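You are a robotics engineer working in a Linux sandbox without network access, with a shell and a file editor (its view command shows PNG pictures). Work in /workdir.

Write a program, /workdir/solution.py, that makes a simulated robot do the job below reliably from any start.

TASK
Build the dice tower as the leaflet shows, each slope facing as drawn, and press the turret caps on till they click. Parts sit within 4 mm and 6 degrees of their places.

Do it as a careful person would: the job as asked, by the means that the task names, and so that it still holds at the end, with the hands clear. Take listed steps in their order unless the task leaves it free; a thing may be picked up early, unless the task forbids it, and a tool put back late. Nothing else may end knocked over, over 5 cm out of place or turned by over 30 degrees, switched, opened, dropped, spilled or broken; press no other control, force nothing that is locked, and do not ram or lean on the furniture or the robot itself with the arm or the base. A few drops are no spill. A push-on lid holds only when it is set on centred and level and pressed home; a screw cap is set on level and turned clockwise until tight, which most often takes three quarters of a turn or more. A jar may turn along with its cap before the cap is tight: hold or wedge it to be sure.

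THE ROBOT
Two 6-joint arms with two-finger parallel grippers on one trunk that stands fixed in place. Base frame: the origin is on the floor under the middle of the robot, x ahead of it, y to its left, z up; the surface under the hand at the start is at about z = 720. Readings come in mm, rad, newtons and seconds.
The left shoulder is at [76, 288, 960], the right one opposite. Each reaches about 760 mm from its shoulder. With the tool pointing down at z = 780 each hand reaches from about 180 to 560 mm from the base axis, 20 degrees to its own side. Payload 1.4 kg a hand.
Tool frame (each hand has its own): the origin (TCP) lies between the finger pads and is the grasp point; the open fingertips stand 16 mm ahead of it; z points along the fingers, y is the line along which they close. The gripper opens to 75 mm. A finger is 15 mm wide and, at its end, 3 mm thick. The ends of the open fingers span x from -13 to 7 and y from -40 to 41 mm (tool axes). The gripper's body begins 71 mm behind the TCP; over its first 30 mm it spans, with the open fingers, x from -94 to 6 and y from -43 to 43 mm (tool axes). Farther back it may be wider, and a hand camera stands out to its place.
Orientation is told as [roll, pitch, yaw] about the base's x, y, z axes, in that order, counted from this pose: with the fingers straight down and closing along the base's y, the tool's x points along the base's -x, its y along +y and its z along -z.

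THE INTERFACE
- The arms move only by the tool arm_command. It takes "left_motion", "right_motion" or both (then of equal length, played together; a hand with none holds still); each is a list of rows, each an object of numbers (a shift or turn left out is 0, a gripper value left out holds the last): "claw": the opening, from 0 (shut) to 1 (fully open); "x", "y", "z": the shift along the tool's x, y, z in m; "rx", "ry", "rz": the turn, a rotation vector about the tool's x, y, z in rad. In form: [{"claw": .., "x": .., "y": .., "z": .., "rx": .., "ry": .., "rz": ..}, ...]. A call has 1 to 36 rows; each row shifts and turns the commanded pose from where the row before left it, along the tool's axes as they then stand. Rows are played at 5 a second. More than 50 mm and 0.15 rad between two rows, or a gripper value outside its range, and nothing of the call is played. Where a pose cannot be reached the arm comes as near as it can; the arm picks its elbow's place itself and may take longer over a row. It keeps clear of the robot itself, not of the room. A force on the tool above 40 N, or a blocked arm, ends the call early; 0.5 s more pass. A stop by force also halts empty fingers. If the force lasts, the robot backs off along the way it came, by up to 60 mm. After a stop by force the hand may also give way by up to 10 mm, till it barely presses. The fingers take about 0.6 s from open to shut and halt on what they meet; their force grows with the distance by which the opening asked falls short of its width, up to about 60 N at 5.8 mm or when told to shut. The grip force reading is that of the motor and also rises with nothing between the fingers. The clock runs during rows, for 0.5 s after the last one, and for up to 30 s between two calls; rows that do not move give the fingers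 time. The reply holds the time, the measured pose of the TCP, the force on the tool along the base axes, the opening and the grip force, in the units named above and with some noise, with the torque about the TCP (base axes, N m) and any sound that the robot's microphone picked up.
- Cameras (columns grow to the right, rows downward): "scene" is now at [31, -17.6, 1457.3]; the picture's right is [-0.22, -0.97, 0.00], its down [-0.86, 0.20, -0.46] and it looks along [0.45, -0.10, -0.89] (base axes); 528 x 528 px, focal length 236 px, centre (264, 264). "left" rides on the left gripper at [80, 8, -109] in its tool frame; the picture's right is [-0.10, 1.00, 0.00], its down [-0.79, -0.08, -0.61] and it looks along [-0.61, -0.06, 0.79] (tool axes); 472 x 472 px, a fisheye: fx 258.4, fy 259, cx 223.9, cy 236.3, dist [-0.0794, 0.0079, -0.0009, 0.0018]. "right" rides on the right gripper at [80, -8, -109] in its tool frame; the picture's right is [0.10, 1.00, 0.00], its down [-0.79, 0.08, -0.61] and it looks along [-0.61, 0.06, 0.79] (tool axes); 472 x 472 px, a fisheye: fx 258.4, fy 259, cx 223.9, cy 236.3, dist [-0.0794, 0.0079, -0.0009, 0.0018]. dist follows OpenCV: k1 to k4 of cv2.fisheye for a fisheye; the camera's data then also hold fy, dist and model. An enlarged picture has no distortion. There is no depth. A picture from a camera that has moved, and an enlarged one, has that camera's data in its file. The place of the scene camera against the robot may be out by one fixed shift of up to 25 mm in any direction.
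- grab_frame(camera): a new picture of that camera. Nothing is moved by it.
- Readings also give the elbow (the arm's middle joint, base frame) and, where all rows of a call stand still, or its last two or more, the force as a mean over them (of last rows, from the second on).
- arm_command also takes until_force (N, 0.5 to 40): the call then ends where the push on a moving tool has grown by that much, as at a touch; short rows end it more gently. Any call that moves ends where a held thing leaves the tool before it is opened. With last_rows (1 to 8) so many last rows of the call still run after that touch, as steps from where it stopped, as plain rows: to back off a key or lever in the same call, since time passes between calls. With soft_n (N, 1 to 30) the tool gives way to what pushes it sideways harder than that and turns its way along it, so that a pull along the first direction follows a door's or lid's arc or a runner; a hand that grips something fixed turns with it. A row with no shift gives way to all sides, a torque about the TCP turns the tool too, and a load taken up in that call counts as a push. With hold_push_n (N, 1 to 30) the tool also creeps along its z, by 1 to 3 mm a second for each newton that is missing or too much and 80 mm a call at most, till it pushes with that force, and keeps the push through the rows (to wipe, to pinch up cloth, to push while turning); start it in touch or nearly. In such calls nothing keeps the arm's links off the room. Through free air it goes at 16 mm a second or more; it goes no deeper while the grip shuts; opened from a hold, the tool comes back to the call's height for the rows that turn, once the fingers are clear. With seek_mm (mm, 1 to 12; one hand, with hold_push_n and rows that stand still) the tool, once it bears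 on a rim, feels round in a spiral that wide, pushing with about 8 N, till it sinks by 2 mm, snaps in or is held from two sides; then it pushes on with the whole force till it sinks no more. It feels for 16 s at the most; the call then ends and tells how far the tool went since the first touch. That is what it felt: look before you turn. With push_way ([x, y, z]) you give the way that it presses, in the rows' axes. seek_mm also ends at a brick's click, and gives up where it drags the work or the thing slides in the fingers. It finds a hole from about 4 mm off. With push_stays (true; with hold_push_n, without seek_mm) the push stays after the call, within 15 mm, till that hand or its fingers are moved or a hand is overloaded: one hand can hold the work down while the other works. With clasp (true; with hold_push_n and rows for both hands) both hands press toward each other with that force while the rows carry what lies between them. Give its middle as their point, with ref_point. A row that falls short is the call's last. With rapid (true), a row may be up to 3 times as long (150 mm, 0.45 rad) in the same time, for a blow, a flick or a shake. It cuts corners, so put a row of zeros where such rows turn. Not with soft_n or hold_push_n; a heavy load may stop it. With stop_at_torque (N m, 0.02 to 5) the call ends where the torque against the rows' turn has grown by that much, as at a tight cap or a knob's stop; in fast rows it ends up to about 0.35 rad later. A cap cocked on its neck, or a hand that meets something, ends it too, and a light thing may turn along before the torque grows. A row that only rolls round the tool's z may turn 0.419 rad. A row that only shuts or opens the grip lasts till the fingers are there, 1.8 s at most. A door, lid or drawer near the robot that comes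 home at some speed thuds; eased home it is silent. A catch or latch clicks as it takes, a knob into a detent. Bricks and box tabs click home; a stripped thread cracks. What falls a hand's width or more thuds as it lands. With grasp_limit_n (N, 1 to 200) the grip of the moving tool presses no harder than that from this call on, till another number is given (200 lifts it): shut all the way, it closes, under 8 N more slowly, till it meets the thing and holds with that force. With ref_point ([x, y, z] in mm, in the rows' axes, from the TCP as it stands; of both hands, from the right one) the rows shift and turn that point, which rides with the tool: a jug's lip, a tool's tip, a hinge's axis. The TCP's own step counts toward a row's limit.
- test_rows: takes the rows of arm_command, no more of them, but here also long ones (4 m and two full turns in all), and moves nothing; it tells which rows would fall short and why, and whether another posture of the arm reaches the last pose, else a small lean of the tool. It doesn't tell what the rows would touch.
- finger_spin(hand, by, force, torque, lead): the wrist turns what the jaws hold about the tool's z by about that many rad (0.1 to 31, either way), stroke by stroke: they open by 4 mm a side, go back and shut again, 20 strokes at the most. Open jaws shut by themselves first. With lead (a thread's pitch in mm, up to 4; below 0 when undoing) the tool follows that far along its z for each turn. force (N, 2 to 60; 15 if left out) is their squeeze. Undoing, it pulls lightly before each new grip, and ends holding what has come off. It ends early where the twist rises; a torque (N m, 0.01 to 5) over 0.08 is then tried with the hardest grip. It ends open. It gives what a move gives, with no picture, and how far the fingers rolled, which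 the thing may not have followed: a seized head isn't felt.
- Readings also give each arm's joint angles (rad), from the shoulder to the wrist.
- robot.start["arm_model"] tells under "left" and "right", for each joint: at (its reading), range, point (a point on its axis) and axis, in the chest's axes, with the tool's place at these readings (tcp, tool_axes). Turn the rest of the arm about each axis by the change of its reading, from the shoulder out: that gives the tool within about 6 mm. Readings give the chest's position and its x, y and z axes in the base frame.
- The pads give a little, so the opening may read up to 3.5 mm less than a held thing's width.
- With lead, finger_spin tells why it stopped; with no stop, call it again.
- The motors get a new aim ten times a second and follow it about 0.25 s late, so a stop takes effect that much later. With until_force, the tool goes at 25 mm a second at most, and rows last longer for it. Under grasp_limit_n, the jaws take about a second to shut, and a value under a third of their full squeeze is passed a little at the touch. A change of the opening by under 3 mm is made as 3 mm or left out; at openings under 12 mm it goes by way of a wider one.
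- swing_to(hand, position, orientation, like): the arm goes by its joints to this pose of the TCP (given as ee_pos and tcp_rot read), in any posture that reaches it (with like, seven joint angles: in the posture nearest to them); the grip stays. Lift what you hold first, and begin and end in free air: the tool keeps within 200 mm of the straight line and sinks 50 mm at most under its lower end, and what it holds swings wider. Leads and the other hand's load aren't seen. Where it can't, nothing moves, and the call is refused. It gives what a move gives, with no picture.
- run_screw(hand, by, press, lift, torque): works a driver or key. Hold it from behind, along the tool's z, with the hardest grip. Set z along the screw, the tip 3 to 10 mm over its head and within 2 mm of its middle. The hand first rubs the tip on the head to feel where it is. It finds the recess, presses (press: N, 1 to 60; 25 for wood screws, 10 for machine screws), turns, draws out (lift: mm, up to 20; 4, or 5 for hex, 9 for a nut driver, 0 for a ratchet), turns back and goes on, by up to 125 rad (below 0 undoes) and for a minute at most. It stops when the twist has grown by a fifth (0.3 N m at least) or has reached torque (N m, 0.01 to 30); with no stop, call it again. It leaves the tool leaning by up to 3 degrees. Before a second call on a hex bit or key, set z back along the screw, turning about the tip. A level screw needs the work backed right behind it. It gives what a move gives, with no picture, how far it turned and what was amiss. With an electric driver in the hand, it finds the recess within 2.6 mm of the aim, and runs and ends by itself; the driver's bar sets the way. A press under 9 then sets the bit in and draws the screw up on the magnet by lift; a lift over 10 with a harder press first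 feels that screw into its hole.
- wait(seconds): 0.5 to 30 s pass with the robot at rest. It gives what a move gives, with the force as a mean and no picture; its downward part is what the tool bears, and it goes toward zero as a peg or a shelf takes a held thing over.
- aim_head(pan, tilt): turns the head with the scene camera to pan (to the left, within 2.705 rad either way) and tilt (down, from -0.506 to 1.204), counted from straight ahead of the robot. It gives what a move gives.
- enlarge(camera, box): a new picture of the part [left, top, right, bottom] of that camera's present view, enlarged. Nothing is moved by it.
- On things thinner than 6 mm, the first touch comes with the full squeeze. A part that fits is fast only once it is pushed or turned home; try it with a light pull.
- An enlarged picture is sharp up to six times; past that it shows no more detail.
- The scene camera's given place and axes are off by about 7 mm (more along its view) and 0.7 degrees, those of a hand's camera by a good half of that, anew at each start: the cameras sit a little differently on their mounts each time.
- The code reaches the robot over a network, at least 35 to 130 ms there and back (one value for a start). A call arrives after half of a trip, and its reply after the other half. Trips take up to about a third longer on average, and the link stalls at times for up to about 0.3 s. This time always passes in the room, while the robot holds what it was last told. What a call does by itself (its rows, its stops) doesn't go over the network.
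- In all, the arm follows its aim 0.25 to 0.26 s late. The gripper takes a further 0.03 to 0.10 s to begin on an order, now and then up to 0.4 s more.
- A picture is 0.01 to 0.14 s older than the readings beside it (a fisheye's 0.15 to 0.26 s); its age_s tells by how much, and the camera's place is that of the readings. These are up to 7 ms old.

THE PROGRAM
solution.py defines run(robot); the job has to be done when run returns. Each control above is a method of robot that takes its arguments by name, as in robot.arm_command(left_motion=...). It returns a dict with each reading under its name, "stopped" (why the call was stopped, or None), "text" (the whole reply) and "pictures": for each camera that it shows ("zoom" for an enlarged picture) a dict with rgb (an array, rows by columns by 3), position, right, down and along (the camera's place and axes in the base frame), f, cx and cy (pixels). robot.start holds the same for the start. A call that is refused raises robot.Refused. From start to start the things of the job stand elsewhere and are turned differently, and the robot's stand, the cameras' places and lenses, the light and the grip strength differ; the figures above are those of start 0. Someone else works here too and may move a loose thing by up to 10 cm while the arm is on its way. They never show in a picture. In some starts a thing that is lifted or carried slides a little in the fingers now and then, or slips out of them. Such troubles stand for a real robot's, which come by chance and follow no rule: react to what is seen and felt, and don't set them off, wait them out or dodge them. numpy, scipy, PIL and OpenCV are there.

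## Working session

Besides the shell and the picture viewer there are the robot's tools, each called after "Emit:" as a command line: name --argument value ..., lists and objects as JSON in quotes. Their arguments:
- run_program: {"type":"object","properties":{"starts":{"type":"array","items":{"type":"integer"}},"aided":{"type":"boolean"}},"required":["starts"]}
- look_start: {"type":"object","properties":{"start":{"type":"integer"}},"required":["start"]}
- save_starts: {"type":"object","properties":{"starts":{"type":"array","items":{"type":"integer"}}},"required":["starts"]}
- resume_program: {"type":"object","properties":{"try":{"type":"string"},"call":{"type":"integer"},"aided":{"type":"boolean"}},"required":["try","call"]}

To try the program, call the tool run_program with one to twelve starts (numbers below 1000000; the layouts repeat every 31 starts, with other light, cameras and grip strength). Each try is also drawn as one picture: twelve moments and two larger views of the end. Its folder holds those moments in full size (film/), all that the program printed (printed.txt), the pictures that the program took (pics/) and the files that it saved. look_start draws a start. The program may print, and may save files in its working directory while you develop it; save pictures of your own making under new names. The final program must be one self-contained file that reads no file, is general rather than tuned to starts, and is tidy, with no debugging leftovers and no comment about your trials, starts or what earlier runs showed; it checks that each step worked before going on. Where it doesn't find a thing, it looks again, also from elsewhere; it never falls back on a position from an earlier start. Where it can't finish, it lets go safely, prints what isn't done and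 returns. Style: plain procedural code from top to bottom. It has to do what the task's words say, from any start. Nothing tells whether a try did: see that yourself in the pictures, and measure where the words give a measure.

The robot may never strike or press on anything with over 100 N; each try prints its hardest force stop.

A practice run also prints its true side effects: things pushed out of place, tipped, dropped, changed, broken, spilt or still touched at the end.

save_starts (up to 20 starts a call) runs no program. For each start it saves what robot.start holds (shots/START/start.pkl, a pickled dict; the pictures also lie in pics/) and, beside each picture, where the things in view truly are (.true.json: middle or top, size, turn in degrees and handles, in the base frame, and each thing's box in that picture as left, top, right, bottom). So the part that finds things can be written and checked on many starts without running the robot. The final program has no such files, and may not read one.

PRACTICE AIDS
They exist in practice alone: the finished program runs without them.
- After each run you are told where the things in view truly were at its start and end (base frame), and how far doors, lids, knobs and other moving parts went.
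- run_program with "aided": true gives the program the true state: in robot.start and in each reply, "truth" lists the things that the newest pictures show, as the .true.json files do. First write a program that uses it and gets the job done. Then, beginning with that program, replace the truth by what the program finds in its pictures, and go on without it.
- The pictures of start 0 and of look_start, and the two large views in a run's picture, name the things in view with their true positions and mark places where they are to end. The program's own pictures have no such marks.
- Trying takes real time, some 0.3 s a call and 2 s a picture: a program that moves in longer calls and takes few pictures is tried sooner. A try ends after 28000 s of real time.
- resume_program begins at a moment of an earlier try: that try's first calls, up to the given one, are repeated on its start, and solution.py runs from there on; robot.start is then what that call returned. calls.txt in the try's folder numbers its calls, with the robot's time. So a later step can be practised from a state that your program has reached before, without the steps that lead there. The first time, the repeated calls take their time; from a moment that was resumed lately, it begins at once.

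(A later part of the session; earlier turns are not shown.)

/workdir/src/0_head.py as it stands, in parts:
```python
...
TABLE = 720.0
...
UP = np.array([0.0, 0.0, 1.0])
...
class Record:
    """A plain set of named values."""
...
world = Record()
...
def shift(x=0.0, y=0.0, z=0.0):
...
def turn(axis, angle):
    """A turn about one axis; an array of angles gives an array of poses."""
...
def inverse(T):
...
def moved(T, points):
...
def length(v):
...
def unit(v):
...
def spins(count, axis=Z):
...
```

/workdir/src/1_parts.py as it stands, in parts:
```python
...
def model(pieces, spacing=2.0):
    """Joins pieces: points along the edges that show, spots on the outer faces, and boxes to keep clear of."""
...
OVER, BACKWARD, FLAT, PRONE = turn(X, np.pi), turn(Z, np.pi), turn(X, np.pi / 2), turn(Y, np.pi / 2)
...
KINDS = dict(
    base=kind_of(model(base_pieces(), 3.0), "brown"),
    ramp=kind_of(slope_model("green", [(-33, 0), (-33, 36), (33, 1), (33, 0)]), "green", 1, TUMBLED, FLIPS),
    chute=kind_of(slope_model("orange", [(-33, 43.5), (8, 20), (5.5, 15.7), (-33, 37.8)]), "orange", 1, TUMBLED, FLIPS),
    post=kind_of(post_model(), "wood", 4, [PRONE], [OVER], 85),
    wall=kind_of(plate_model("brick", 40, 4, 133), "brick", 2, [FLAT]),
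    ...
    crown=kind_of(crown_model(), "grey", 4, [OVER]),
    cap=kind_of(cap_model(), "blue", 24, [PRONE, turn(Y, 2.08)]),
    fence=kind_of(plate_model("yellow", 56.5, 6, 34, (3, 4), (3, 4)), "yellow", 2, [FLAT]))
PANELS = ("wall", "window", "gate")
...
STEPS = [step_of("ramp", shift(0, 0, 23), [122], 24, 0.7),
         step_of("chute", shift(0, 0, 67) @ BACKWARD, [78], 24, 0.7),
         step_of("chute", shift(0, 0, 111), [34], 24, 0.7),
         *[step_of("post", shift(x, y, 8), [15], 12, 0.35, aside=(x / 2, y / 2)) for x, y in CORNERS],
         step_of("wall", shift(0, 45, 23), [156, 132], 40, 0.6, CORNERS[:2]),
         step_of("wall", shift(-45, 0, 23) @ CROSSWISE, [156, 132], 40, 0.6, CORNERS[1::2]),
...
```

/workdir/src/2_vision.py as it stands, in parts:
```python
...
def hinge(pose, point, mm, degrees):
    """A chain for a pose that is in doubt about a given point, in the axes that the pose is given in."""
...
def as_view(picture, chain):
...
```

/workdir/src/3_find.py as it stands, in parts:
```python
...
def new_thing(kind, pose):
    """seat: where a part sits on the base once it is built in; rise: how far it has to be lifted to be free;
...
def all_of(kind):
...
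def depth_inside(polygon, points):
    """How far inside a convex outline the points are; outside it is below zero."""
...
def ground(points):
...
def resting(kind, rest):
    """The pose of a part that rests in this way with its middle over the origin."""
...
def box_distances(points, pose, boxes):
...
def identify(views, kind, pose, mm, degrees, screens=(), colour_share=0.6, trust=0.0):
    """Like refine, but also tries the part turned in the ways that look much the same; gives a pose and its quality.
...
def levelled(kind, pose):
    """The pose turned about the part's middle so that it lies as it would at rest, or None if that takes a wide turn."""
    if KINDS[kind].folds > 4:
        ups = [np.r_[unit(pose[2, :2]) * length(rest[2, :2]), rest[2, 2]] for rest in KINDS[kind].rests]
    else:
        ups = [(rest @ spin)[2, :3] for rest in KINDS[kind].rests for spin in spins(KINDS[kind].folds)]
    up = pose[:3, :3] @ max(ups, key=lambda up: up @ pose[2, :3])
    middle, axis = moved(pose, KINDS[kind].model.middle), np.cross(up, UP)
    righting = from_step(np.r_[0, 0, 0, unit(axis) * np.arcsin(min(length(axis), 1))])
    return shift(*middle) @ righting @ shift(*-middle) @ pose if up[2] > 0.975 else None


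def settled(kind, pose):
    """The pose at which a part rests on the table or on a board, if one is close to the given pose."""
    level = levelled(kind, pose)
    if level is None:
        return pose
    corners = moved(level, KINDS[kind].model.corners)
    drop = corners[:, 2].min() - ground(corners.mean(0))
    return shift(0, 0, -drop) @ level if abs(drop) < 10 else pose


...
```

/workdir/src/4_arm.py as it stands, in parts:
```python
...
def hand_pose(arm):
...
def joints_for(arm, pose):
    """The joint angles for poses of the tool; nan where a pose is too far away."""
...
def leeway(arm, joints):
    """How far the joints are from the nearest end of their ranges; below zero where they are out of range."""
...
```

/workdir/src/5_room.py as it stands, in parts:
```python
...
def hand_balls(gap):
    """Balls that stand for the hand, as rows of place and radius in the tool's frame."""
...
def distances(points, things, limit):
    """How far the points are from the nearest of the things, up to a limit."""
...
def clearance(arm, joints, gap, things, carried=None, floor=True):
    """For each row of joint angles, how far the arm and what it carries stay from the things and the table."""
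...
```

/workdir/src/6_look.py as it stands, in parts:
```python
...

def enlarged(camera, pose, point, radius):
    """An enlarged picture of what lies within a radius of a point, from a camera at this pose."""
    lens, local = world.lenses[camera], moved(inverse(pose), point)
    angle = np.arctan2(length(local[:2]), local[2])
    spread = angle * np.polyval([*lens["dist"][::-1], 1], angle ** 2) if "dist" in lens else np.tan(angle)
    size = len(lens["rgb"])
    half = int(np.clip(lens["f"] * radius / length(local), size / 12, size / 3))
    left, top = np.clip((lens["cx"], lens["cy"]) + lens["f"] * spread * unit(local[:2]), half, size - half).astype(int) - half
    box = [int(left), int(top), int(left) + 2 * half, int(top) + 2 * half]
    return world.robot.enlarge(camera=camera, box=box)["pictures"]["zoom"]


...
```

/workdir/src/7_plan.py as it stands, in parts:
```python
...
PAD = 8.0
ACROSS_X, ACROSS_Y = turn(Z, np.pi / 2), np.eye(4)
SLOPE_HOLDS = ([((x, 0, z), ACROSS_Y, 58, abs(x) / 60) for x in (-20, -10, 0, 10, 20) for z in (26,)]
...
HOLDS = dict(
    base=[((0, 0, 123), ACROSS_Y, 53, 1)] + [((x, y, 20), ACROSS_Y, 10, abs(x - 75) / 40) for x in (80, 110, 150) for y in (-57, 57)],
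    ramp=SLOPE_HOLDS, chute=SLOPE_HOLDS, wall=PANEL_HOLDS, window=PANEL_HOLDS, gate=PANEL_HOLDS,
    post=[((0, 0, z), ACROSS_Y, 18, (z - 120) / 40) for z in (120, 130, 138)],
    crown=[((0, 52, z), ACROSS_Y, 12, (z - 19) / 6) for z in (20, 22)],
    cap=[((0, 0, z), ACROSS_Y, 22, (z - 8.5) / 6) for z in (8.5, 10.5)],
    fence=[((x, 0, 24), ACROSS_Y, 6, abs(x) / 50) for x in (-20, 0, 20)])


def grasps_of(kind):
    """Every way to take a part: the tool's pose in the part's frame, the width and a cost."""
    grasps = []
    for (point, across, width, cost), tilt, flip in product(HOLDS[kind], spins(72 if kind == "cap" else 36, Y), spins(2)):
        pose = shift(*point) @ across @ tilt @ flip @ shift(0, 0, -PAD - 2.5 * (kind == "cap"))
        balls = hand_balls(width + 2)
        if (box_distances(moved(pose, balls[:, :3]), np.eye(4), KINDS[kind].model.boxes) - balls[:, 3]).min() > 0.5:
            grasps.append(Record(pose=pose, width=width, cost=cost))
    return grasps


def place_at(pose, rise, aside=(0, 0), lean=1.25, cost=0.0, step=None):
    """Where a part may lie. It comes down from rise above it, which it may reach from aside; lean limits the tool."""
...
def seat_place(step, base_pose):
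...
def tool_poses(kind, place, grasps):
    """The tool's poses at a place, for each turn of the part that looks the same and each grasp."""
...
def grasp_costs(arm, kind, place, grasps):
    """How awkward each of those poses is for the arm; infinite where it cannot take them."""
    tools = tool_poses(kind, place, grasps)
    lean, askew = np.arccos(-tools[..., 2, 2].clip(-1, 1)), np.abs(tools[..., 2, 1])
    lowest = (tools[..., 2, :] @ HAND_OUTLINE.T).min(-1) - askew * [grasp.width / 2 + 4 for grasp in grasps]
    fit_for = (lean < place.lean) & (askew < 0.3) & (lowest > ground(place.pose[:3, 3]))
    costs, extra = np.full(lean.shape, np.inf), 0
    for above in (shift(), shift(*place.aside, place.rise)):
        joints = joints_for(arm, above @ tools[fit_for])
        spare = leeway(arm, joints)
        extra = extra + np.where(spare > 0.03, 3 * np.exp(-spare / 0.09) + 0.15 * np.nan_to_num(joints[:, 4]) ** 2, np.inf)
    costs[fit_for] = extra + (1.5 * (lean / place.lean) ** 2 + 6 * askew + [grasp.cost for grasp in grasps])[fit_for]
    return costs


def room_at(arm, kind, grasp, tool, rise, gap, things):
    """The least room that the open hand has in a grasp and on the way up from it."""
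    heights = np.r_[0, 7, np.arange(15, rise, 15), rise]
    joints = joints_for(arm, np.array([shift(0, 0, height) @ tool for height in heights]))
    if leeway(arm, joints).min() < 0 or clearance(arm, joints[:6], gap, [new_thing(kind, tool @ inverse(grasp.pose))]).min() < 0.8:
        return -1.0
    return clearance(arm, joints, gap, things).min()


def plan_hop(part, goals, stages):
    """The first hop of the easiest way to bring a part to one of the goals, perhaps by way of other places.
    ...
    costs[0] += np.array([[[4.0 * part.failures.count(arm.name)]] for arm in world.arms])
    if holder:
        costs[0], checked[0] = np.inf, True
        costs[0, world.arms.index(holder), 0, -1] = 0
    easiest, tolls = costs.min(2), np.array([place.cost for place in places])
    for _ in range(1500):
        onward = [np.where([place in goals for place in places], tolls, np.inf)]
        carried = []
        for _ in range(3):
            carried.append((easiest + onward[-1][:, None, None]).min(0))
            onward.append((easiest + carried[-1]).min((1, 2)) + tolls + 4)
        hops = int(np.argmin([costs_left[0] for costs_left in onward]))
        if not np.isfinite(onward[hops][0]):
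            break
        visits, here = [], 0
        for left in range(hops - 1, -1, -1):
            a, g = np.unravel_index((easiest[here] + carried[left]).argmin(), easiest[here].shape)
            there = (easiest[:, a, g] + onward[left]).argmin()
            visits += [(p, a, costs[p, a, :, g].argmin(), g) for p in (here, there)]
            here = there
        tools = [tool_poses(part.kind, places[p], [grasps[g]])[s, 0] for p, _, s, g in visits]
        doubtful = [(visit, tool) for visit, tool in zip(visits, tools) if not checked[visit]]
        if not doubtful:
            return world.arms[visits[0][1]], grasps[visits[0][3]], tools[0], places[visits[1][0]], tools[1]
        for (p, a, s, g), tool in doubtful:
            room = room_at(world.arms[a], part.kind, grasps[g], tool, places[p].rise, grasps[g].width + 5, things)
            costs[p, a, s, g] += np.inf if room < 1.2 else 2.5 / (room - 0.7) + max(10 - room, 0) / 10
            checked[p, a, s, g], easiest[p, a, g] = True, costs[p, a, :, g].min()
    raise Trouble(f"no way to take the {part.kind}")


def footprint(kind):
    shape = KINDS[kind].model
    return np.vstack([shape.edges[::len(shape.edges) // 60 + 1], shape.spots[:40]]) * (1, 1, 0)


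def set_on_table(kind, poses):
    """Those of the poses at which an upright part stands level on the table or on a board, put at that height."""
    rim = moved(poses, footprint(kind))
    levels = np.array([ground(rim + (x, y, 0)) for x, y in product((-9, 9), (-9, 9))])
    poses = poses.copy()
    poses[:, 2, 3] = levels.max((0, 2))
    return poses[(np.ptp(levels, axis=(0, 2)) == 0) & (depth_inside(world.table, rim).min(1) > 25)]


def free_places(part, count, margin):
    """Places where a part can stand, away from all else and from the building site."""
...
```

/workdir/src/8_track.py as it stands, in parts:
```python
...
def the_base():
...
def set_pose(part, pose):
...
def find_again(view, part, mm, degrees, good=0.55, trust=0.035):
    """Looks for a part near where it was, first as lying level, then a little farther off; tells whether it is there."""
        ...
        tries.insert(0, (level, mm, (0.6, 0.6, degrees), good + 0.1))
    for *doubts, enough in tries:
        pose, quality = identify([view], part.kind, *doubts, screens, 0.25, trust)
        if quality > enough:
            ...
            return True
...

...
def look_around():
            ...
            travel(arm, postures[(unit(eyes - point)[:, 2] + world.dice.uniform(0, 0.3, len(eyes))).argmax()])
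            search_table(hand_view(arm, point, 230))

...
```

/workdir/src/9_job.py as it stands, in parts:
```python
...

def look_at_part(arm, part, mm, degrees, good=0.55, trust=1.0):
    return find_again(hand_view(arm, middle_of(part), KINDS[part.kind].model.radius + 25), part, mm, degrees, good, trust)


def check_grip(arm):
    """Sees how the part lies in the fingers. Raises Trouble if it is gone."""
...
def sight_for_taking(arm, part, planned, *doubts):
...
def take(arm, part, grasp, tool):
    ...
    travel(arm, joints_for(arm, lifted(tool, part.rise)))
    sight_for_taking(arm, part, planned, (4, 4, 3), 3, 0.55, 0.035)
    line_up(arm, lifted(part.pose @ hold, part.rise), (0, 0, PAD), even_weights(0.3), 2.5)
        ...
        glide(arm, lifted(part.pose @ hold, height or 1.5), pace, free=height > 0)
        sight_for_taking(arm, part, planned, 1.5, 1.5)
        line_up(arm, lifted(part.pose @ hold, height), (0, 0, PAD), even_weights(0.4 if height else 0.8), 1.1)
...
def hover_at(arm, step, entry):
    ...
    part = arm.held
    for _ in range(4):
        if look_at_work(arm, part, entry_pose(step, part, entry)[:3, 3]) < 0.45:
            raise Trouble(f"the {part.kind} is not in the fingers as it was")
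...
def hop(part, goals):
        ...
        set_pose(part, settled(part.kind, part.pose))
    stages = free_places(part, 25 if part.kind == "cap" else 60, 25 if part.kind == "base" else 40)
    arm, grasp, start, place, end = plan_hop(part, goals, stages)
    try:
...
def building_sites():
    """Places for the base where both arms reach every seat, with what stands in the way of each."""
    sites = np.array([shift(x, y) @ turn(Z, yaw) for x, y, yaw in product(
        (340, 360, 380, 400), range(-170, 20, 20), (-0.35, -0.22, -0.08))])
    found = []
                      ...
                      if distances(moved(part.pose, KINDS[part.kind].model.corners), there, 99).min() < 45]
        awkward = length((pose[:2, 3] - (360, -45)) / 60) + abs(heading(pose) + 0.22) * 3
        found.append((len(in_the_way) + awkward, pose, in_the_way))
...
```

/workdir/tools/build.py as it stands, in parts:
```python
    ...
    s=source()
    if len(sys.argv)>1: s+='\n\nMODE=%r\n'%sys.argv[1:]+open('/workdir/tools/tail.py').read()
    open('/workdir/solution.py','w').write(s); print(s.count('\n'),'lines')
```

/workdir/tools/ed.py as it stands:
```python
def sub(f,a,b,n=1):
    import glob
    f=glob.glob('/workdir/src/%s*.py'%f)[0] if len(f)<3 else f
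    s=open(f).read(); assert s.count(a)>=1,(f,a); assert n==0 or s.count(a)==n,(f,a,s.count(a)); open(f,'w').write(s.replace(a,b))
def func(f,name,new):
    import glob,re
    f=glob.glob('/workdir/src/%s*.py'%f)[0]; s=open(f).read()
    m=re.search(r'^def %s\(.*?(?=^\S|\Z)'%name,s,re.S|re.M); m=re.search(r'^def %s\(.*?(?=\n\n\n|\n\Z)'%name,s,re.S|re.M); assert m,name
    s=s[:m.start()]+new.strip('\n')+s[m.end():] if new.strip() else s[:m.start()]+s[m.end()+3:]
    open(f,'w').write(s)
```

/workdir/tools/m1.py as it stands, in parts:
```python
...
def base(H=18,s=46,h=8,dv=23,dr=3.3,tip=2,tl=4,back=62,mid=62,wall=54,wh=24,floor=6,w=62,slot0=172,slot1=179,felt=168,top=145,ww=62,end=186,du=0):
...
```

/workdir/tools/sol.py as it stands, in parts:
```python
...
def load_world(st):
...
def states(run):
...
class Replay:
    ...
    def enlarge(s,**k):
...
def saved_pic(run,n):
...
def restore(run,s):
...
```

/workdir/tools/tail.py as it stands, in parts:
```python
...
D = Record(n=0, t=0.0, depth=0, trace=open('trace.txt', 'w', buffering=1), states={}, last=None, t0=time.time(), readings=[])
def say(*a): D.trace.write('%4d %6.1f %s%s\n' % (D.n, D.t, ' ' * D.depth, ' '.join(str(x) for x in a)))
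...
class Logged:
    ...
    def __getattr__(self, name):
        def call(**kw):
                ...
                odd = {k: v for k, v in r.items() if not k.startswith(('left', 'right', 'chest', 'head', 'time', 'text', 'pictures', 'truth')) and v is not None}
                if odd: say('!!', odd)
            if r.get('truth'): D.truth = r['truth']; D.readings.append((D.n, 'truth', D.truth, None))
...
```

View /workdir/v/a.png

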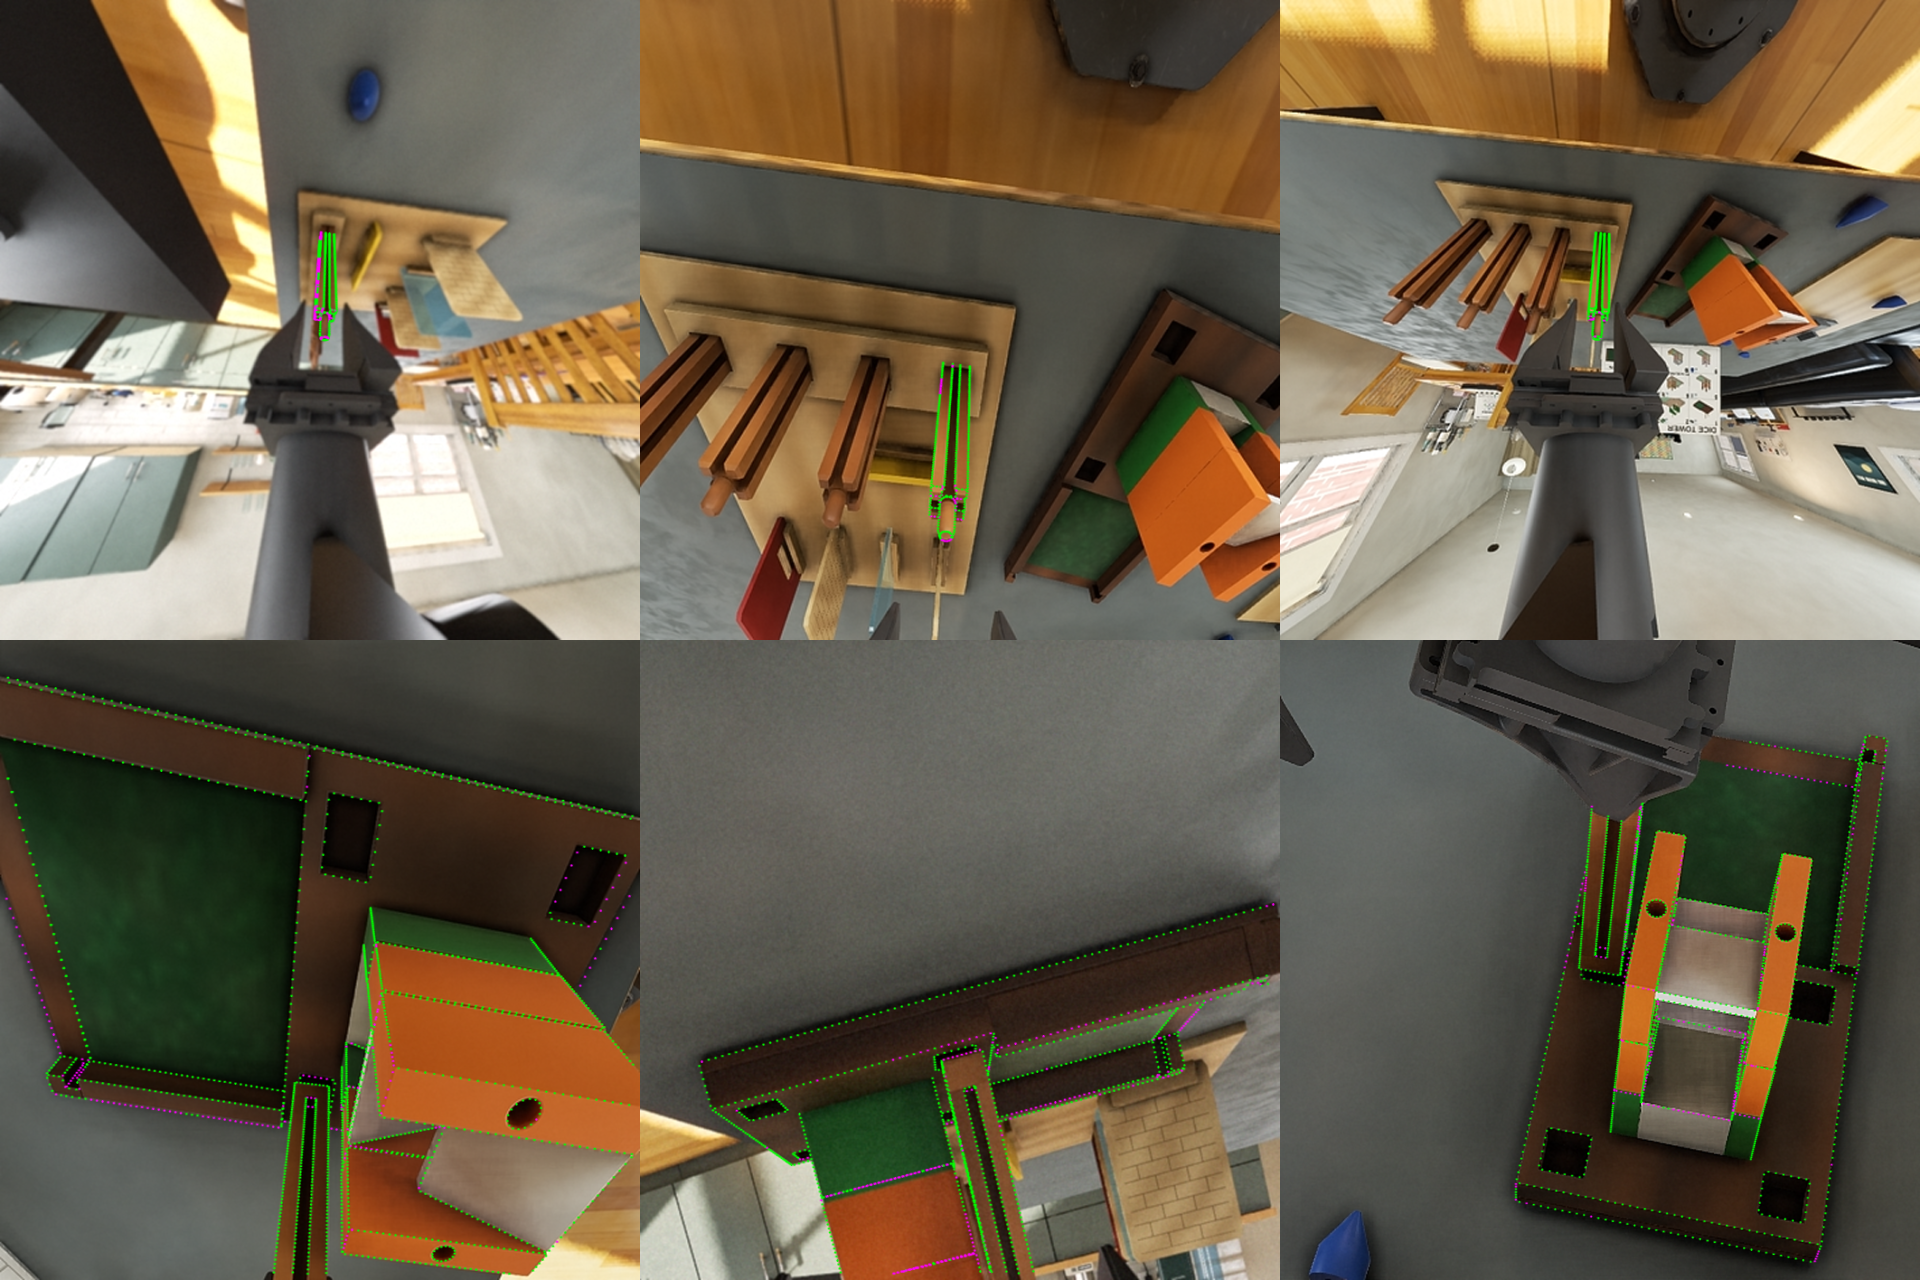

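```bash
cd /workdir/tools && python3 - <<'E'
from ed import *
func('6','enlarged','''
def enlarged(camera, pose, points, radius):
    """An enlarged picture of what lies within a radius of some points, from a camera at this pose."""
    lens, local = world.lenses[camera], moved(inverse(pose), np.atleast_2d(points))
    angles = np.arctan2(length(local[:, :2]), local[:, 2])
    spread = angles * np.polyval([*lens["dist"][::-1], 1], angles ** 2) if "dist" in lens else np.tan(angles)
    places = (lens["cx"], lens["cy"]) + lens["f"] * spread[:, None] * unit(local[:, :2])
    margins, size = lens["f"] * radius / length(local)[:, None], len(lens["rgb"])
    low, high = (places - margins).min(0), (places + margins).max(0)
    half = int(np.clip((high - low).max() / 2, size / 12, size / 3))
    left, top = np.clip((low + high) / 2, half, size - half).astype(int) - half
    box = [int(left), int(top), int(left) + 2 * half, int(top) + 2 * half]
    return world.robot.enlarge(camera=camera, box=box)["pictures"]["zoom"]
''')
func('6','hand_view','''
def hand_view(arm, points, radius, mm=0.0, degrees=0.0):
    pose = hand_pose(arm) @ arm.mount
    return as_view(enlarged(arm.name, pose, points, radius), hinge(pose, np.atleast_2d(points).mean(0), mm, degrees))
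''')
func('9','look_at_part','''
def look_at_part(arm, part, mm, degrees, good=0.55, trust=1.0):
    view = hand_view(arm, moved(part.pose, KINDS[part.kind].model.corners), 6 + 3 * np.max(mm))
    return find_again(view, part, mm, degrees, good, trust)
''')
sub('8','''    for *doubts, enough in tries:
        pose, quality = identify([view], part.kind, *doubts, screens, 0.25, trust)''','''    for *doubts, enough in tries:
        pose, quality = identify([view], part.kind, *doubts, screens, 0.25, 1 if part.racked else trust)''')
sub('9','sight_for_taking(arm, part, planned, (4, 4, 3), 3, 0.55, 0.035)','sight_for_taking(arm, part, planned, (4, 4, 3), 1 if part.racked else 3, 0.55, 0.035)')
sub('9','sight_for_taking(arm, part, planned, 1.5, 1.5)','sight_for_taking(arm, part, planned, 1.5, 0.7 if part.racked else 1.5)')
E
cat /tmp/p1.py; cat > /tmp/t3.py <<'E'
import sys; sys.path.insert(0,'/workdir/tools')
from sol import *
run='014_start5'
im=cv2.imread(sorted(glob.glob(f'/workdir/runs/{run}/pics/000_scene.png'))[0])
p=saved_pic(run,331); im=p['rgb'][180:380,0:300,::-1].astype(float); im=(255*(im/255)**0.55).astype(np.uint8)
cv2.imwrite('/workdir/v/a.png',cv2.resize(im,None,fx=4,fy=4,interpolation=cv2.INTER_CUBIC))
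E
python3 /tmp/t3.py
```

```text
import sys; sys.path.insert(0,'/workdir/tools')
from sol import *
t0=time.time(); load_world(0); print({k:len(g) for k,g in world.grasps.items()},time.time()-t0)
def dry(st,site,verbose=False):
    load_world(st); base=all_of('base')[0]; base.pose=world.site=site; out=[]
    world.things=[t for t in world.things if t.kind not in('ramp','chute','crown','cap')]
    for step in STEPS:
        loose=[t for t in all_of(step.kind) if t.seat is None]
        part=loose[0] if loose else new_thing(step.kind,shift(340,300,728)@turn(Z,0.7))
        if not loose: world.things.append(part)
        t0=time.time()
        try:
            arm,g,a,place,b=plan_hop(part,[seat_place(step,site)],[])
            q=joints_for(arm,np.array([b,shift(*place.aside,place.rise)@b,a])); room=room_at(arm,step.kind,place,b,g.width+5,[t for t in world.things if t is not part])
            out.append('%s%2.0f/%2.0f'%(arm.name[0],leeway(arm,q).min()*100,np.degrees(np.arccos(-b[2,2]))))
            if verbose: print(step.kind,out[-1],'room %.1f'%room,q[0],moved(inverse(place.pose)@b,[0,0,8]).round(0),'%.1fs'%(time.time()-t0))
        except Trouble as e: out.append('------')
        part.pose=site@step.seat; part.seat=step.seat
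    return out
dry(0,shift(370,-30,720)@turn(Z,-0.15),True)
```

View /workdir/v/a.png

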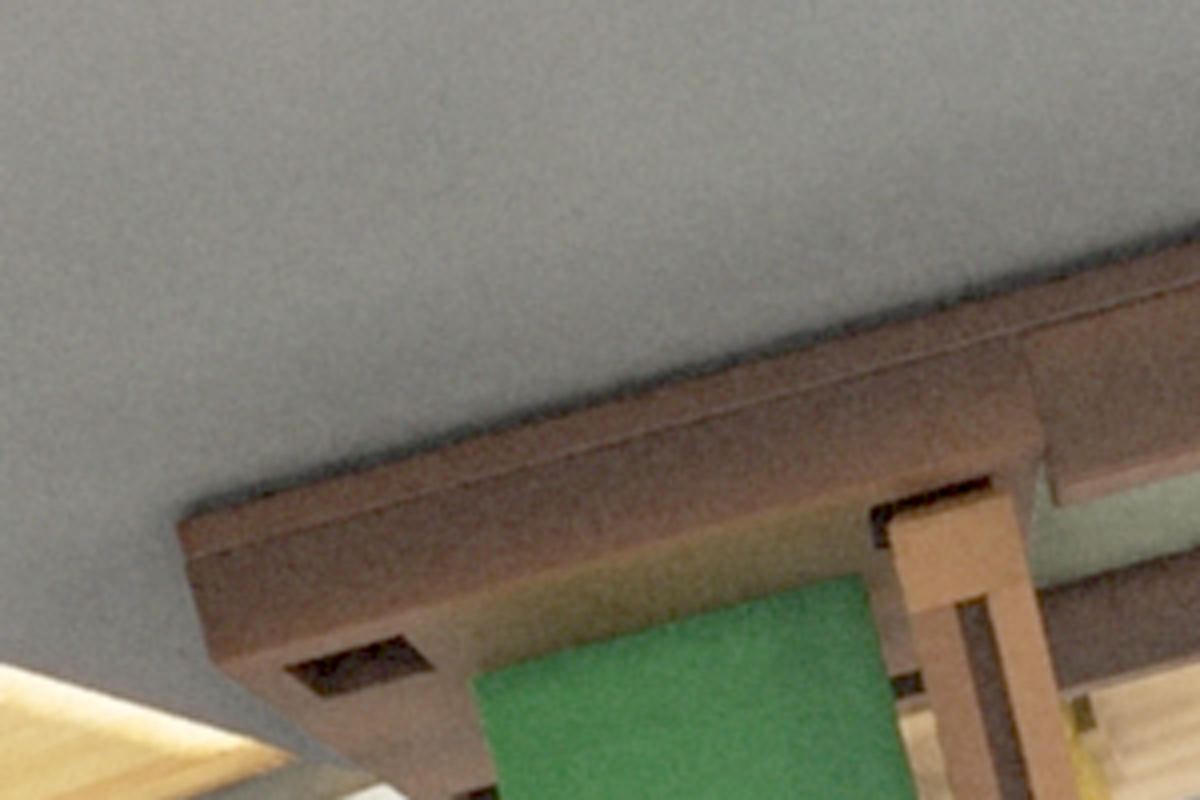

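```bash
cd /workdir && cat > tools/dry.py <<'E'
from sol import *
def dry(st,site,verbose=False):
    load_world(st); base=all_of('base')[0]; base.pose=world.site=site; out=[]
    for t in world.things: t.racked=t.kind in ('post','fence',*PANELS)
    world.things=[t for t in world.things if t.kind not in('ramp','chute','crown','cap')]
    for step in STEPS:
        loose=[t for t in all_of(step.kind) if t.seat is None]
        if loose: part=loose[0]
        res='------'
        for p in ([None] if loose else [shift(340,300,720)@turn(Z,0.7),shift(330,60,720)@turn(Z,2.7),shift(250,-200,720)@turn(Z,-1.7),shift(330,60,720)@turn(Z,-.3)]):
            if p is not None: part=new_thing(step.kind,p); part.pose[2,3]=ground(p[:3,3])
            try:
                arm,g,a,place,b=plan_hop(part,[seat_place(step,site)],[])
                q=joints_for(arm,np.array([b,shift(*place.aside,place.rise)@b,a]))
                res='%s%2.0f/%2.0f'%(arm.name[0],leeway(arm,q).min()*100,np.degrees(np.arccos(-b[2,2]))); break
            except Trouble as e: pass
        if not loose: world.things.append(part)
        out.append(res); part.pose=site@step.seat; part.seat=step.seat
    return out
if __name__=='__main__':
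    for x,y,a in eval(sys.argv[2]):
        t0=time.time(); print(x,y,a,' '.join(dry(int(sys.argv[1]),shift(x,y,720)@turn(Z,a))),'%.0fs'%(time.time()-t0))
E
cd tools; python3 dry.py 2 '[(360,-45,-.22),(360,-110,-.22),(360,-140,-.22),(380,-140,-.1),(400,-140,-.35),(380,-170,-.22),(420,-120,-.22),(360,-140,0.1)]'
cat > /tmp/t2.py <<'E'
import sys; sys.path.insert(0,'/workdir/tools')
from sol import *
run='014_start1'
s=[s for s in states(run) if s[2]=='plan_hop'][1]; part,goals,stages=restore(run,s)
G=world.grasps['cap']; print(len(G),len(goals),len(stages),part.pose)
pl=place_at(part.pose,part.rise); things=[t for t in world.things if t is not part]
for arm in world.arms:
    c=grasp_costs(arm,'cap',pl,G); T=tool_poses('cap',pl,G); cg=np.array([grasp_costs(arm,'cap',p,G).min(0) for p in goals+stages]).min(0)
    print(arm.name,np.isfinite(c).sum())
    for g in range(len(G)):
        if np.isfinite(c[:,g]).any():
            s=c[:,g].argmin(); print(g,'z',T[s,g][:3,2],'x',T[s,g][:3,0],round(c[s,g],1),round(cg[g],1),'room %.1f'%room_at(arm,'cap',G[g],T[s,g],55,27,things),joints_for(arm,T[s,g]))
E
python3 /tmp/t2.py | awk 'NR<8 || NR%3==0'
```

```text
360 -45 -0.22 r47/50 l 8/30 l23/10 r22/20 r31/10 r14/ 0 r29/40 r18/40 r33/30 r23/30 r22/30 l20/10 l22/15 l14/ 0 r17/ 0 l11/10 r55/20 18s
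360 -110 -0.22 r25/50 r27/ 0 l24/20 r16/10 r19/ 0 r19/ 0 r22/40 r20/30 r28/30 r16/20 r19/30 l28/20 r14/ 5 l15/10 r20/ 0 l 4/15 r41/10 15s
360 -140 -0.22 r15/50 r29/ 0 l16/30 r21/10 r24/ 0 r21/ 0 r22/40 r25/30 r24/30 r18/20 r16/30 l37/30 r13/ 0 l23/15 r21/ 0 r26/ 0 r44/10 18s
380 -140 -0.1 r14/50 r24/ 0 r24/50 r14/10 r24/ 0 r16/ 0 r38/40 r31/30 r15/30 r20/20 r 5/30 l37/30 r16/ 5 l17/15 r18/ 0 r25/ 0 r26/10 17s
400 -140 -0.35 r31/50 l10/30 r41/50 r25/20 r14/ 0 r14/ 0 r29/40 r17/30 r28/30 r14/20 r17/30 l37/30 r17/10 l 5/10 r17/ 0 r24/ 0 r26/10 16s
380 -170 -0.22 r11/50 r27/ 0 r21/50 r19/10 r25/ 0 r13/ 0 r30/40 r30/30 r18/30 r20/20 r 9/30 l23/30 r11/ 0 l 7/15 r20/ 0 r26/ 0 r37/10 16s
420 -120 -0.22 r34/50 r39/10 r43/50 r35/30 r32/10 r53/40 r46/40 r18/30 r21/30 r35/30 r18/40 l37/30 r24/15 l 9/15 r12/ 0 r21/ 0 r32/30 14s
360 -140 0.1 l 6/30 l15/20 r10/50 r20/10 r30/ 0 r24/ 0 r30/ 0 r17/20 r 4/30 r24/20 r 5/40 l30/30 r14/ 0 l22/15 r20/ 0 r26/ 0 r30/10 17s
288 30 25 [[ -0.     1.     0.08 304.09]
 [ -0.     0.08  -1.    29.27]
 [ -1.    -0.     0.   731.  ]
 [  0.     0.     0.     1.  ]]
left 144
16 z [ 0.06 -0.76 -0.64] x [-0.05  0.64 -0.77] 1.3 inf room 2.2 [-0.63  0.61  2.47 -0.59  0.62  0.64]
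18 z [ 0.06 -0.7  -0.71] x [-0.06  0.7  -0.71] 0.9 inf room 4.6 [-0.66  0.57  2.42 -0.44  0.55  0.65]
22 z [ 0.05 -0.57 -0.82] x [-0.07  0.82 -0.57] 0.5 inf room 4.8 [-0.73  0.56  2.29 -0.18  0.41  0.66]
28 z [ 0.03 -0.34 -0.94] x [-0.08  0.94 -0.34] 0.1 inf room 5.4 [-0.82  0.62  2.06  0.19  0.21  0.64]
34 z [ 0.01 -0.09 -1.  ] x [-0.08  0.99 -0.09] 0.0 inf room 6.5 [-0.89  0.75  1.78  0.53  0.05  0.59]
40 z [-0.01  0.17 -0.98] x [-0.08  0.98  0.17] 0.0 inf room 6.2 [-0.95  0.96  1.45  0.88 -0.09  0.53]
46 z [-0.03  0.42 -0.91] x [-0.07  0.9   0.42] 1.1 inf room 5.3 [-1.    1.23  1.03  1.28 -0.2   0.45]
103 z [-0.02  0.26 -0.97] x [-0.08  0.96  0.26] 0.1 inf room 5.8 [-0.97  1.04  1.33  1.01 -0.13  0.51]
109 z [-0. -0. -1.] x [-0.08  1.   -0.  ] 0.0 inf room 7.0 [-0.92  0.81  1.68  0.65  0.    0.57]
115 z [ 0.02 -0.26 -0.97] x [-0.08  0.96 -0.26] 0.1 inf room 5.7 [-0.85  0.65  1.97  0.3   0.16  0.63]
121 z [ 0.04 -0.5  -0.87] x [-0.07  0.86 -0.5 ] 0.3 inf room 4.9 [-0.76  0.57  2.22 -0.05  0.34  0.66]
127 z [ 0.06 -0.7  -0.71] x [-0.06  0.7  -0.71] 0.9 inf room 4.6 [-0.66  0.57  2.42 -0.44  0.55  0.65]
162 z [ 0.06 -0.7  -0.71] x [-0.06  0.7  -0.71] 1.2 inf room 4.6 [-0.67  0.58  2.41 -0.44  0.54  0.65]
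168 z [ 0.04 -0.5  -0.87] x [-0.07  0.86 -0.5 ] 0.7 inf room 4.9 [-0.76  0.57  2.21 -0.05  0.34  0.65]
174 z [ 0.02 -0.26 -0.97] x [-0.08  0.96 -0.26] 0.4 inf room 5.7 [-0.85  0.66  1.97  0.31  0.16  0.62]
180 z [-0. -0. -1.] x [-0.08  1.   -0.  ] 0.3 inf room 7.0 [-0.92  0.82  1.67  0.65  0.    0.57]
186 z [-0.02  0.26 -0.97] x [-0.08  0.96  0.26] 0.5 inf room 5.8 [-0.97  1.04  1.31  1.02 -0.13  0.5 ]
243 z [-0.03  0.42 -0.91] x [-0.07  0.9   0.42] 1.5 inf room 5.3 [-1.    1.24  1.01  1.29 -0.2   0.45]
249 z [-0.01  0.17 -0.98] x [-0.08  0.98  0.17] 0.4 inf room 6.2 [-0.96  0.96  1.44  0.89 -0.09  0.53]
255 z [ 0.01 -0.09 -1.  ] x [-0.08  0.99 -0.09] 0.3 inf room 6.5 [-0.9   0.76  1.77  0.54  0.05  0.59]
261 z [ 0.03 -0.34 -0.94] x [-0.08  0.94 -0.34] 0.5 inf room 5.4 [-0.82  0.62  2.05  0.19  0.21  0.64]
267 z [ 0.05 -0.57 -0.82] x [-0.07  0.82 -0.57] 0.8 inf room 4.8 [-0.73  0.56  2.29 -0.17  0.4   0.66]
273 z [ 0.06 -0.76 -0.64] x [-0.05  0.64 -0.77] 1.6 inf room 2.2 [-0.64  0.61  2.46 -0.59  0.62  0.64]
29 z [ 0.03 -0.34 -0.94] x [ 0.08 -0.94  0.34] 0.8 inf room 5.5 [ 1.06  1.25  0.93  1.25  0.19 -0.56]
35 z [ 0.01 -0.09 -1.  ] x [ 0.08 -0.99  0.09] 0.0 inf room 6.6 [ 1.01  0.98  1.38  0.86  0.05 -0.64]
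41 z [-0.01  0.17 -0.98] x [ 0.08 -0.98 -0.17] 0.0 inf room 6.1 [ 0.94  0.79  1.7   0.51 -0.11 -0.71]
47 z [-0.03  0.42 -0.91] x [ 0.07 -0.9  -0.42] 0.2 inf room 5.1 [ 0.86  0.68  1.96  0.19 -0.31 -0.75]
53 z [-0.05  0.64 -0.77] x [ 0.06 -0.76 -0.64] 0.6 inf room 0.6 [ 0.76  0.64  2.17 -0.15 -0.52 -0.75]
88 z [-0.06  0.76 -0.64] x [ 0.05 -0.64 -0.77] 0.9 0.6 room -6.5 [ 0.7   0.67  2.28 -0.41 -0.67 -0.73]
94 z [-0.05  0.57 -0.82] x [ 0.07 -0.82 -0.57] 0.4 inf room 4.8 [ 0.8   0.64  2.11 -0.04 -0.45 -0.76]
100 z [-0.03  0.34 -0.94] x [ 0.08 -0.94 -0.34] 0.1 inf room 5.4 [ 0.89  0.71  1.88  0.3  -0.24 -0.73]
106 z [-0.01  0.09 -1.  ] x [ 0.08 -0.99 -0.09] 0.0 inf room 6.5 [ 0.96  0.85  1.6   0.63 -0.06 -0.69]
112 z [ 0.01 -0.17 -0.98] x [ 0.08 -0.98  0.17] 0.1 inf room 6.2 [ 1.03  1.05  1.25  0.98  0.1  -0.62]
118 z [ 0.27 -0.4  -0.88] x [-0.04 -0.91  0.41] 2.1 inf room -1.0 [ 1.14  1.23  1.03  1.16  0.42 -0.39]
175 z [ 0.02 -0.26 -0.97] x [ 0.08 -0.96  0.26] 0.5 inf room 5.8 [ 1.04  1.14  1.12  1.1   0.15 -0.59]
181 z [-0. -0. -1.] x [ 0.08 -1.    0.  ] 0.3 inf room 7.0 [ 0.98  0.9   1.51  0.73 -0.   -0.67]
187 z [-0.02  0.26 -0.97] x [ 0.08 -0.96 -0.26] 0.4 inf room 5.7 [ 0.91  0.74  1.8   0.4  -0.18 -0.72]
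193 z [-0.04  0.5  -0.87] x [ 0.07 -0.86 -0.5 ] 0.6 inf room 4.9 [ 0.82  0.65  2.05  0.07 -0.38 -0.76]
199 z [-0.06  0.7  -0.71] x [ 0.06 -0.7  -0.71] 1.1 1.1 room -6.5 [ 0.73  0.64  2.23 -0.28 -0.6  -0.75]
234 z [-0.06  0.7  -0.71] x [ 0.06 -0.7  -0.71] 1.1 1.1 room -6.5 [ 0.73  0.64  2.23 -0.28 -0.6  -0.75]
240 z [-0.04  0.5  -0.87] x [ 0.07 -0.86 -0.5 ] 0.6 inf room 4.9 [ 0.82  0.65  2.05  0.07 -0.38 -0.76]
246 z [-0.02  0.26 -0.97] x [ 0.08 -0.96 -0.26] 0.4 inf room 5.7 [ 0.91  0.74  1.8   0.4  -0.18 -0.72]
252 z [-0. -0. -1.] x [ 0.08 -1.    0.  ] 0.3 inf room 7.0 [ 0.98  0.9   1.51  0.73 -0.   -0.67]
258 z [ 0.02 -0.26 -0.97] x [ 0.08 -0.96  0.26] 0.5 inf room 5.8 [ 1.04  1.14  1.12  1.1   0.15 -0.59]
```

```bash
cd /workdir/tools && python3 - <<'E'
from ed import *
sub('1','"blue", 24,','"blue", 12,')
sub('3','''    corners = moved(level, KINDS[kind].model.corners)
    drop =''','''    if KINDS[kind].folds > 4:
        level = level @ turn(Z, np.arctan2(level[2, 1], level[2, 0]))
    corners = moved(level, KINDS[kind].model.corners)
    drop =''')
func('7','footprint','''
def footprint(kind, poses):
    shape = KINDS[kind].model
    return moved(poses, np.vstack([shape.edges[::len(shape.edges) // 60 + 1], shape.spots[:40]])) * (1, 1, 0)
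''')
func('7','set_on_table','''
def set_on_table(kind, poses):
    """Those of the poses at which a part rests level on the table or on a board, raised to that height."""
    rim = footprint(kind, poses)
    levels = np.array([ground(rim + (x, y, 0)) for x, y in product((-9, 9), (-9, 9))])
    poses = poses.copy()
    poses[:, 2, 3] += levels.max((0, 2))
    return poses[(np.ptp(levels, axis=(0, 2)) == 0) & (depth_inside(world.table, rim).min(1) > 25)]
''')
func('7','free_places','''
def free_places(part, count, margin, rest=np.eye(4)):
    """Places where a part can rest, away from all else and from the building site."""
    dice, tries = world.dice, 1500
    poses = turn(Z, dice.uniform(-np.pi, np.pi, tries)) @ resting(part.kind, rest)
    poses[:, :2, 3] += dice.uniform((220, -450), (600, 520), (tries, 2))
    poses = set_on_table(part.kind, poses)
    rim = footprint(part.kind, poses) + (TABLE + 14) * UP
    room = distances(rim, [thing for thing in world.things if thing is not part], 100).min(1)
    if part.kind != "base":
        room = np.minimum(room, distances(rim, [new_thing("base", world.site)], 160).min(1) - 50)
    return [place_at(pose, KINDS[part.kind].rise, cost=20 / spare) for pose, spare in zip(poses[room > margin][:count], room[room > margin])]
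''')
sub('9','''    stages = free_places(part, 25 if part.kind == "cap" else 60, 25 if part.kind == "base" else 40)
''','''    stages = free_places(part, 40, 25 if part.kind == "base" else 40) if part.kind in STANDING else []
    if part.kind == "cap":
        stages += free_places(part, 30, 50, PRONE)
''')
sub('7','''

def grasps_of''','''STANDING = ("base", "ramp", "chute", "crown", "cap")


def grasps_of''')
sub('7','''(-20, 0, 20)])
STANDING''','''(-20, 0, 20)])
STANDING''')
sub('7','for _ in range(3):\n            carried','for _ in range(4):\n            carried')
sub('9','(340, 360, 380, 400), range(-170','(340, 360, 380, 400, 420), range(-170')
sub('9','(360, -45)) / 60','(380, -75)) / 70')
t='/workdir/tools/tail.py'
sub(t,"                if odd: say('!!', odd)","""                odd.update({i: l for i, l in enumerate(r['text'].split('\\n')) if not l.startswith(('left_', 'right_', 'chest', 'head', 'time'))and l.strip() and l not in getattr(D, 'told', ())})
                D.told = getattr(D, 'told', set()) | {l for l in odd.values() if isinstance(l, str) and not any(w in l for w in ('click', 'thud', 'sound', 'stop'))}
                if odd: say('!!', str(odd)[:200])""")
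E
cat > /tmp/t2.py <<'E'
import sys; sys.path.insert(0,'/workdir/tools')
from sol import *
for st in range(10):
    load_world(st); world.site=building_sites()[0]; set_pose(the_base(),world.site); out=[]
    for t in world.things: t.racked=t.kind in ('post','fence',*PANELS)
    for part in all_of('cap'):
        part.pose=settled('cap',part.pose); t=time.time()
        stages=free_places(part,40,40)+free_places(part,30,50,PRONE)
        try: r=plan_hop(part,[seat_place(STEPS[14],world.site)],stages); out.append('%s %s %.1fs'%(r[0].name[0],'seat' if r[3].step else 'up' if r[3].pose[2,2]>.5 else 'lie',time.time()-t))
        except Trouble: out.append('FAIL %s %.1f'%(part.pose[:3,3],time.time()-t))
    print(st,world.site[:2,3],out)
E
python3 /tmp/t2.py
```

```text
0 [380. -70.] ['FAIL [373.73 -67.74 731.  ] 5.7', 'FAIL [537.58  47.47 731.  ] 2.6', 'l lie 11.1s', 'l lie 7.9s']
1 [420. -50.] ['l lie 5.1s', 'l lie 10.6s', 'l lie 5.9s', 'l lie 5.6s']
2 [ 380. -110.] ['l up 6.3s', 'l lie 5.7s', 'r seat 1.7s', 'r up 13.3s']
3 [380. -70.] ['l lie 8.8s', 'l up 7.8s', 'l lie 10.4s', 'l up 10.7s']
4 [380. -70.] ['l lie 6.5s', 'l lie 3.7s', 'l lie 2.7s', 'l up 5.6s']
5 [380. -90.] ['FAIL [739.56 340.47 731.  ] 0.9', 'l lie 3.2s', 'l lie 3.3s', 'FAIL [417.9  359.25 739.  ] 0.9']
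6 [380. -10.] ['l up 4.0s', 'l lie 6.2s', 'l lie 6.8s', 'l up 4.1s']
7 [380. -70.] ['l lie 6.4s', 'l up 2.9s', 'l up 6.2s', 'l lie 6.9s']
8 [ 380. -150.] ['l up 3.2s', 'FAIL [598.73 203.38 731.  ] 0.9', 'l lie 3.0s', 'l lie 2.1s']
9 [360. -70.] ['FAIL [687.86 437.49 731.  ] 1.0', 'l up 3.5s', 'l lie 2.6s', 'l up 2.5s']
```

```bash
cd /workdir/tools && python3 - <<'E'
from ed import *
sub('7','''cap=[((0, 0, z), ACROSS_Y, 22, (z - 8.5) / 6) for z in (8.5, 10.5)],''','''cap=([((0, 0, z), ACROSS_Y, 22, (z - 8.5) / 6) for z in (8.5, 10.5)] + [((0, 0, 15.2), ACROSS_Z, 30.5, 5)]
         + [((0, 0, 8), turn(X, askew), 24, 7) for askew in (-0.27, 0.27)]),''')
sub('7','ACROSS_X, ACROSS_Y = turn(Z, np.pi / 2), np.eye(4)','ACROSS_X, ACROSS_Y, ACROSS_Z = turn(Z, np.pi / 2), np.eye(4), turn(X, np.pi / 2)')
func('7','grasps_of','''
def grasps_of(kind):
    """Every way to take a part: the tool's pose in the part's frame, the width and a cost."""
    grasps, shape = [], KINDS[kind].model
    for point, across, width, cost in HOLDS[kind]:
        fine, balls = kind == "cap" and cost < 1, hand_balls(width + 2)
        for tilt, flip in product(spins(72 if fine else 36, Y), spins(2)):
            pose = shift(*point) @ across @ tilt @ flip @ shift(0, 0, -PAD - 2.5 * fine)
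            if kind == "cap" or (box_distances(moved(pose, balls[:, :3]), np.eye(4), shape.boxes) - balls[:, 3]).min() > 0.5:
                grasps.append(Record(pose=pose, width=width, cost=cost))
    return grasps
''')
func('7','room_at','''
def room_at(arm, kind, grasp, tool, rise, gap, things):
    """The least room that the open hand has in a grasp and on the way up from it."""
    heights = np.r_[0, 7, np.arange(15, rise, 15), rise]
    joints = joints_for(arm, np.array([shift(0, 0, height) @ tool for height in heights]))
    itself = [new_thing(kind, tool @ inverse(grasp.pose))] if kind != "cap" else []
    if leeway(arm, joints).min() < 0 or clearance(arm, joints[:6], gap, itself).min() < 0.8:
        return -1.0
    return clearance(arm, joints, gap, things, floor=False).min()
''')
sub('7','''+ max(10 - room, 0) / 10
''','''+ max(10 - room, 0) / 10 - 0.8
''')
sub('7','''    fit_for = (lean < place.lean) & (askew < 0.3) &''','''    fit_for = (lean < place.lean) & (askew < (0.3 if kind != "cap" else 0.1)) &''')
E
sed -i "s/^    for part in all_of('cap'):/    world.things=[t for t in world.things if t.kind not in('ramp','chute','crown')]\n    for part in [c for c in all_of('cap') if distances(c.pose[None,:3,3],[the_base()],99)[0]>45]:/" /tmp/t2.py; python3 /tmp/t2.py
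```

```text
0 [380. -70.] ['l lie 1.2s', 'l lie 1.0s', 'l up 1.0s']
1 [420. -50.] ['r up 1.0s', 'l lie 0.9s', 'r up 0.9s', 'l lie 0.9s']
2 [ 380. -110.] ['r up 1.4s', 'l lie 0.9s', 'r seat 0.9s', 'l up 0.9s']
3 [380. -70.] ['l lie 1.1s', 'l up 1.2s', 'l lie 1.1s', 'l up 1.1s']
4 [380. -70.] ['l lie 1.1s', 'l up 1.1s', 'l lie 1.1s', 'l up 1.1s']
5 [380. -90.] ['FAIL [739.56 340.47 731.  ] 0.9', 'l lie 1.0s', 'l lie 0.9s', 'l lie 1.0s']
6 [380. -10.] ['l up 1.0s', 'l lie 1.0s', 'l up 1.0s', 'l lie 1.1s']
7 [380. -70.] ['l lie 1.0s', 'l up 0.9s', 'l up 1.0s', 'l lie 1.0s']
8 [ 380. -150.] ['l up 0.9s', 'FAIL [598.73 203.38 731.  ] 1.1', 'l lie 0.9s', 'l lie 0.9s']
9 [360. -70.] ['FAIL [687.86 437.49 731.  ] 0.9', 'l up 0.9s', 'l up 1.0s', 'l up 0.9s']
```

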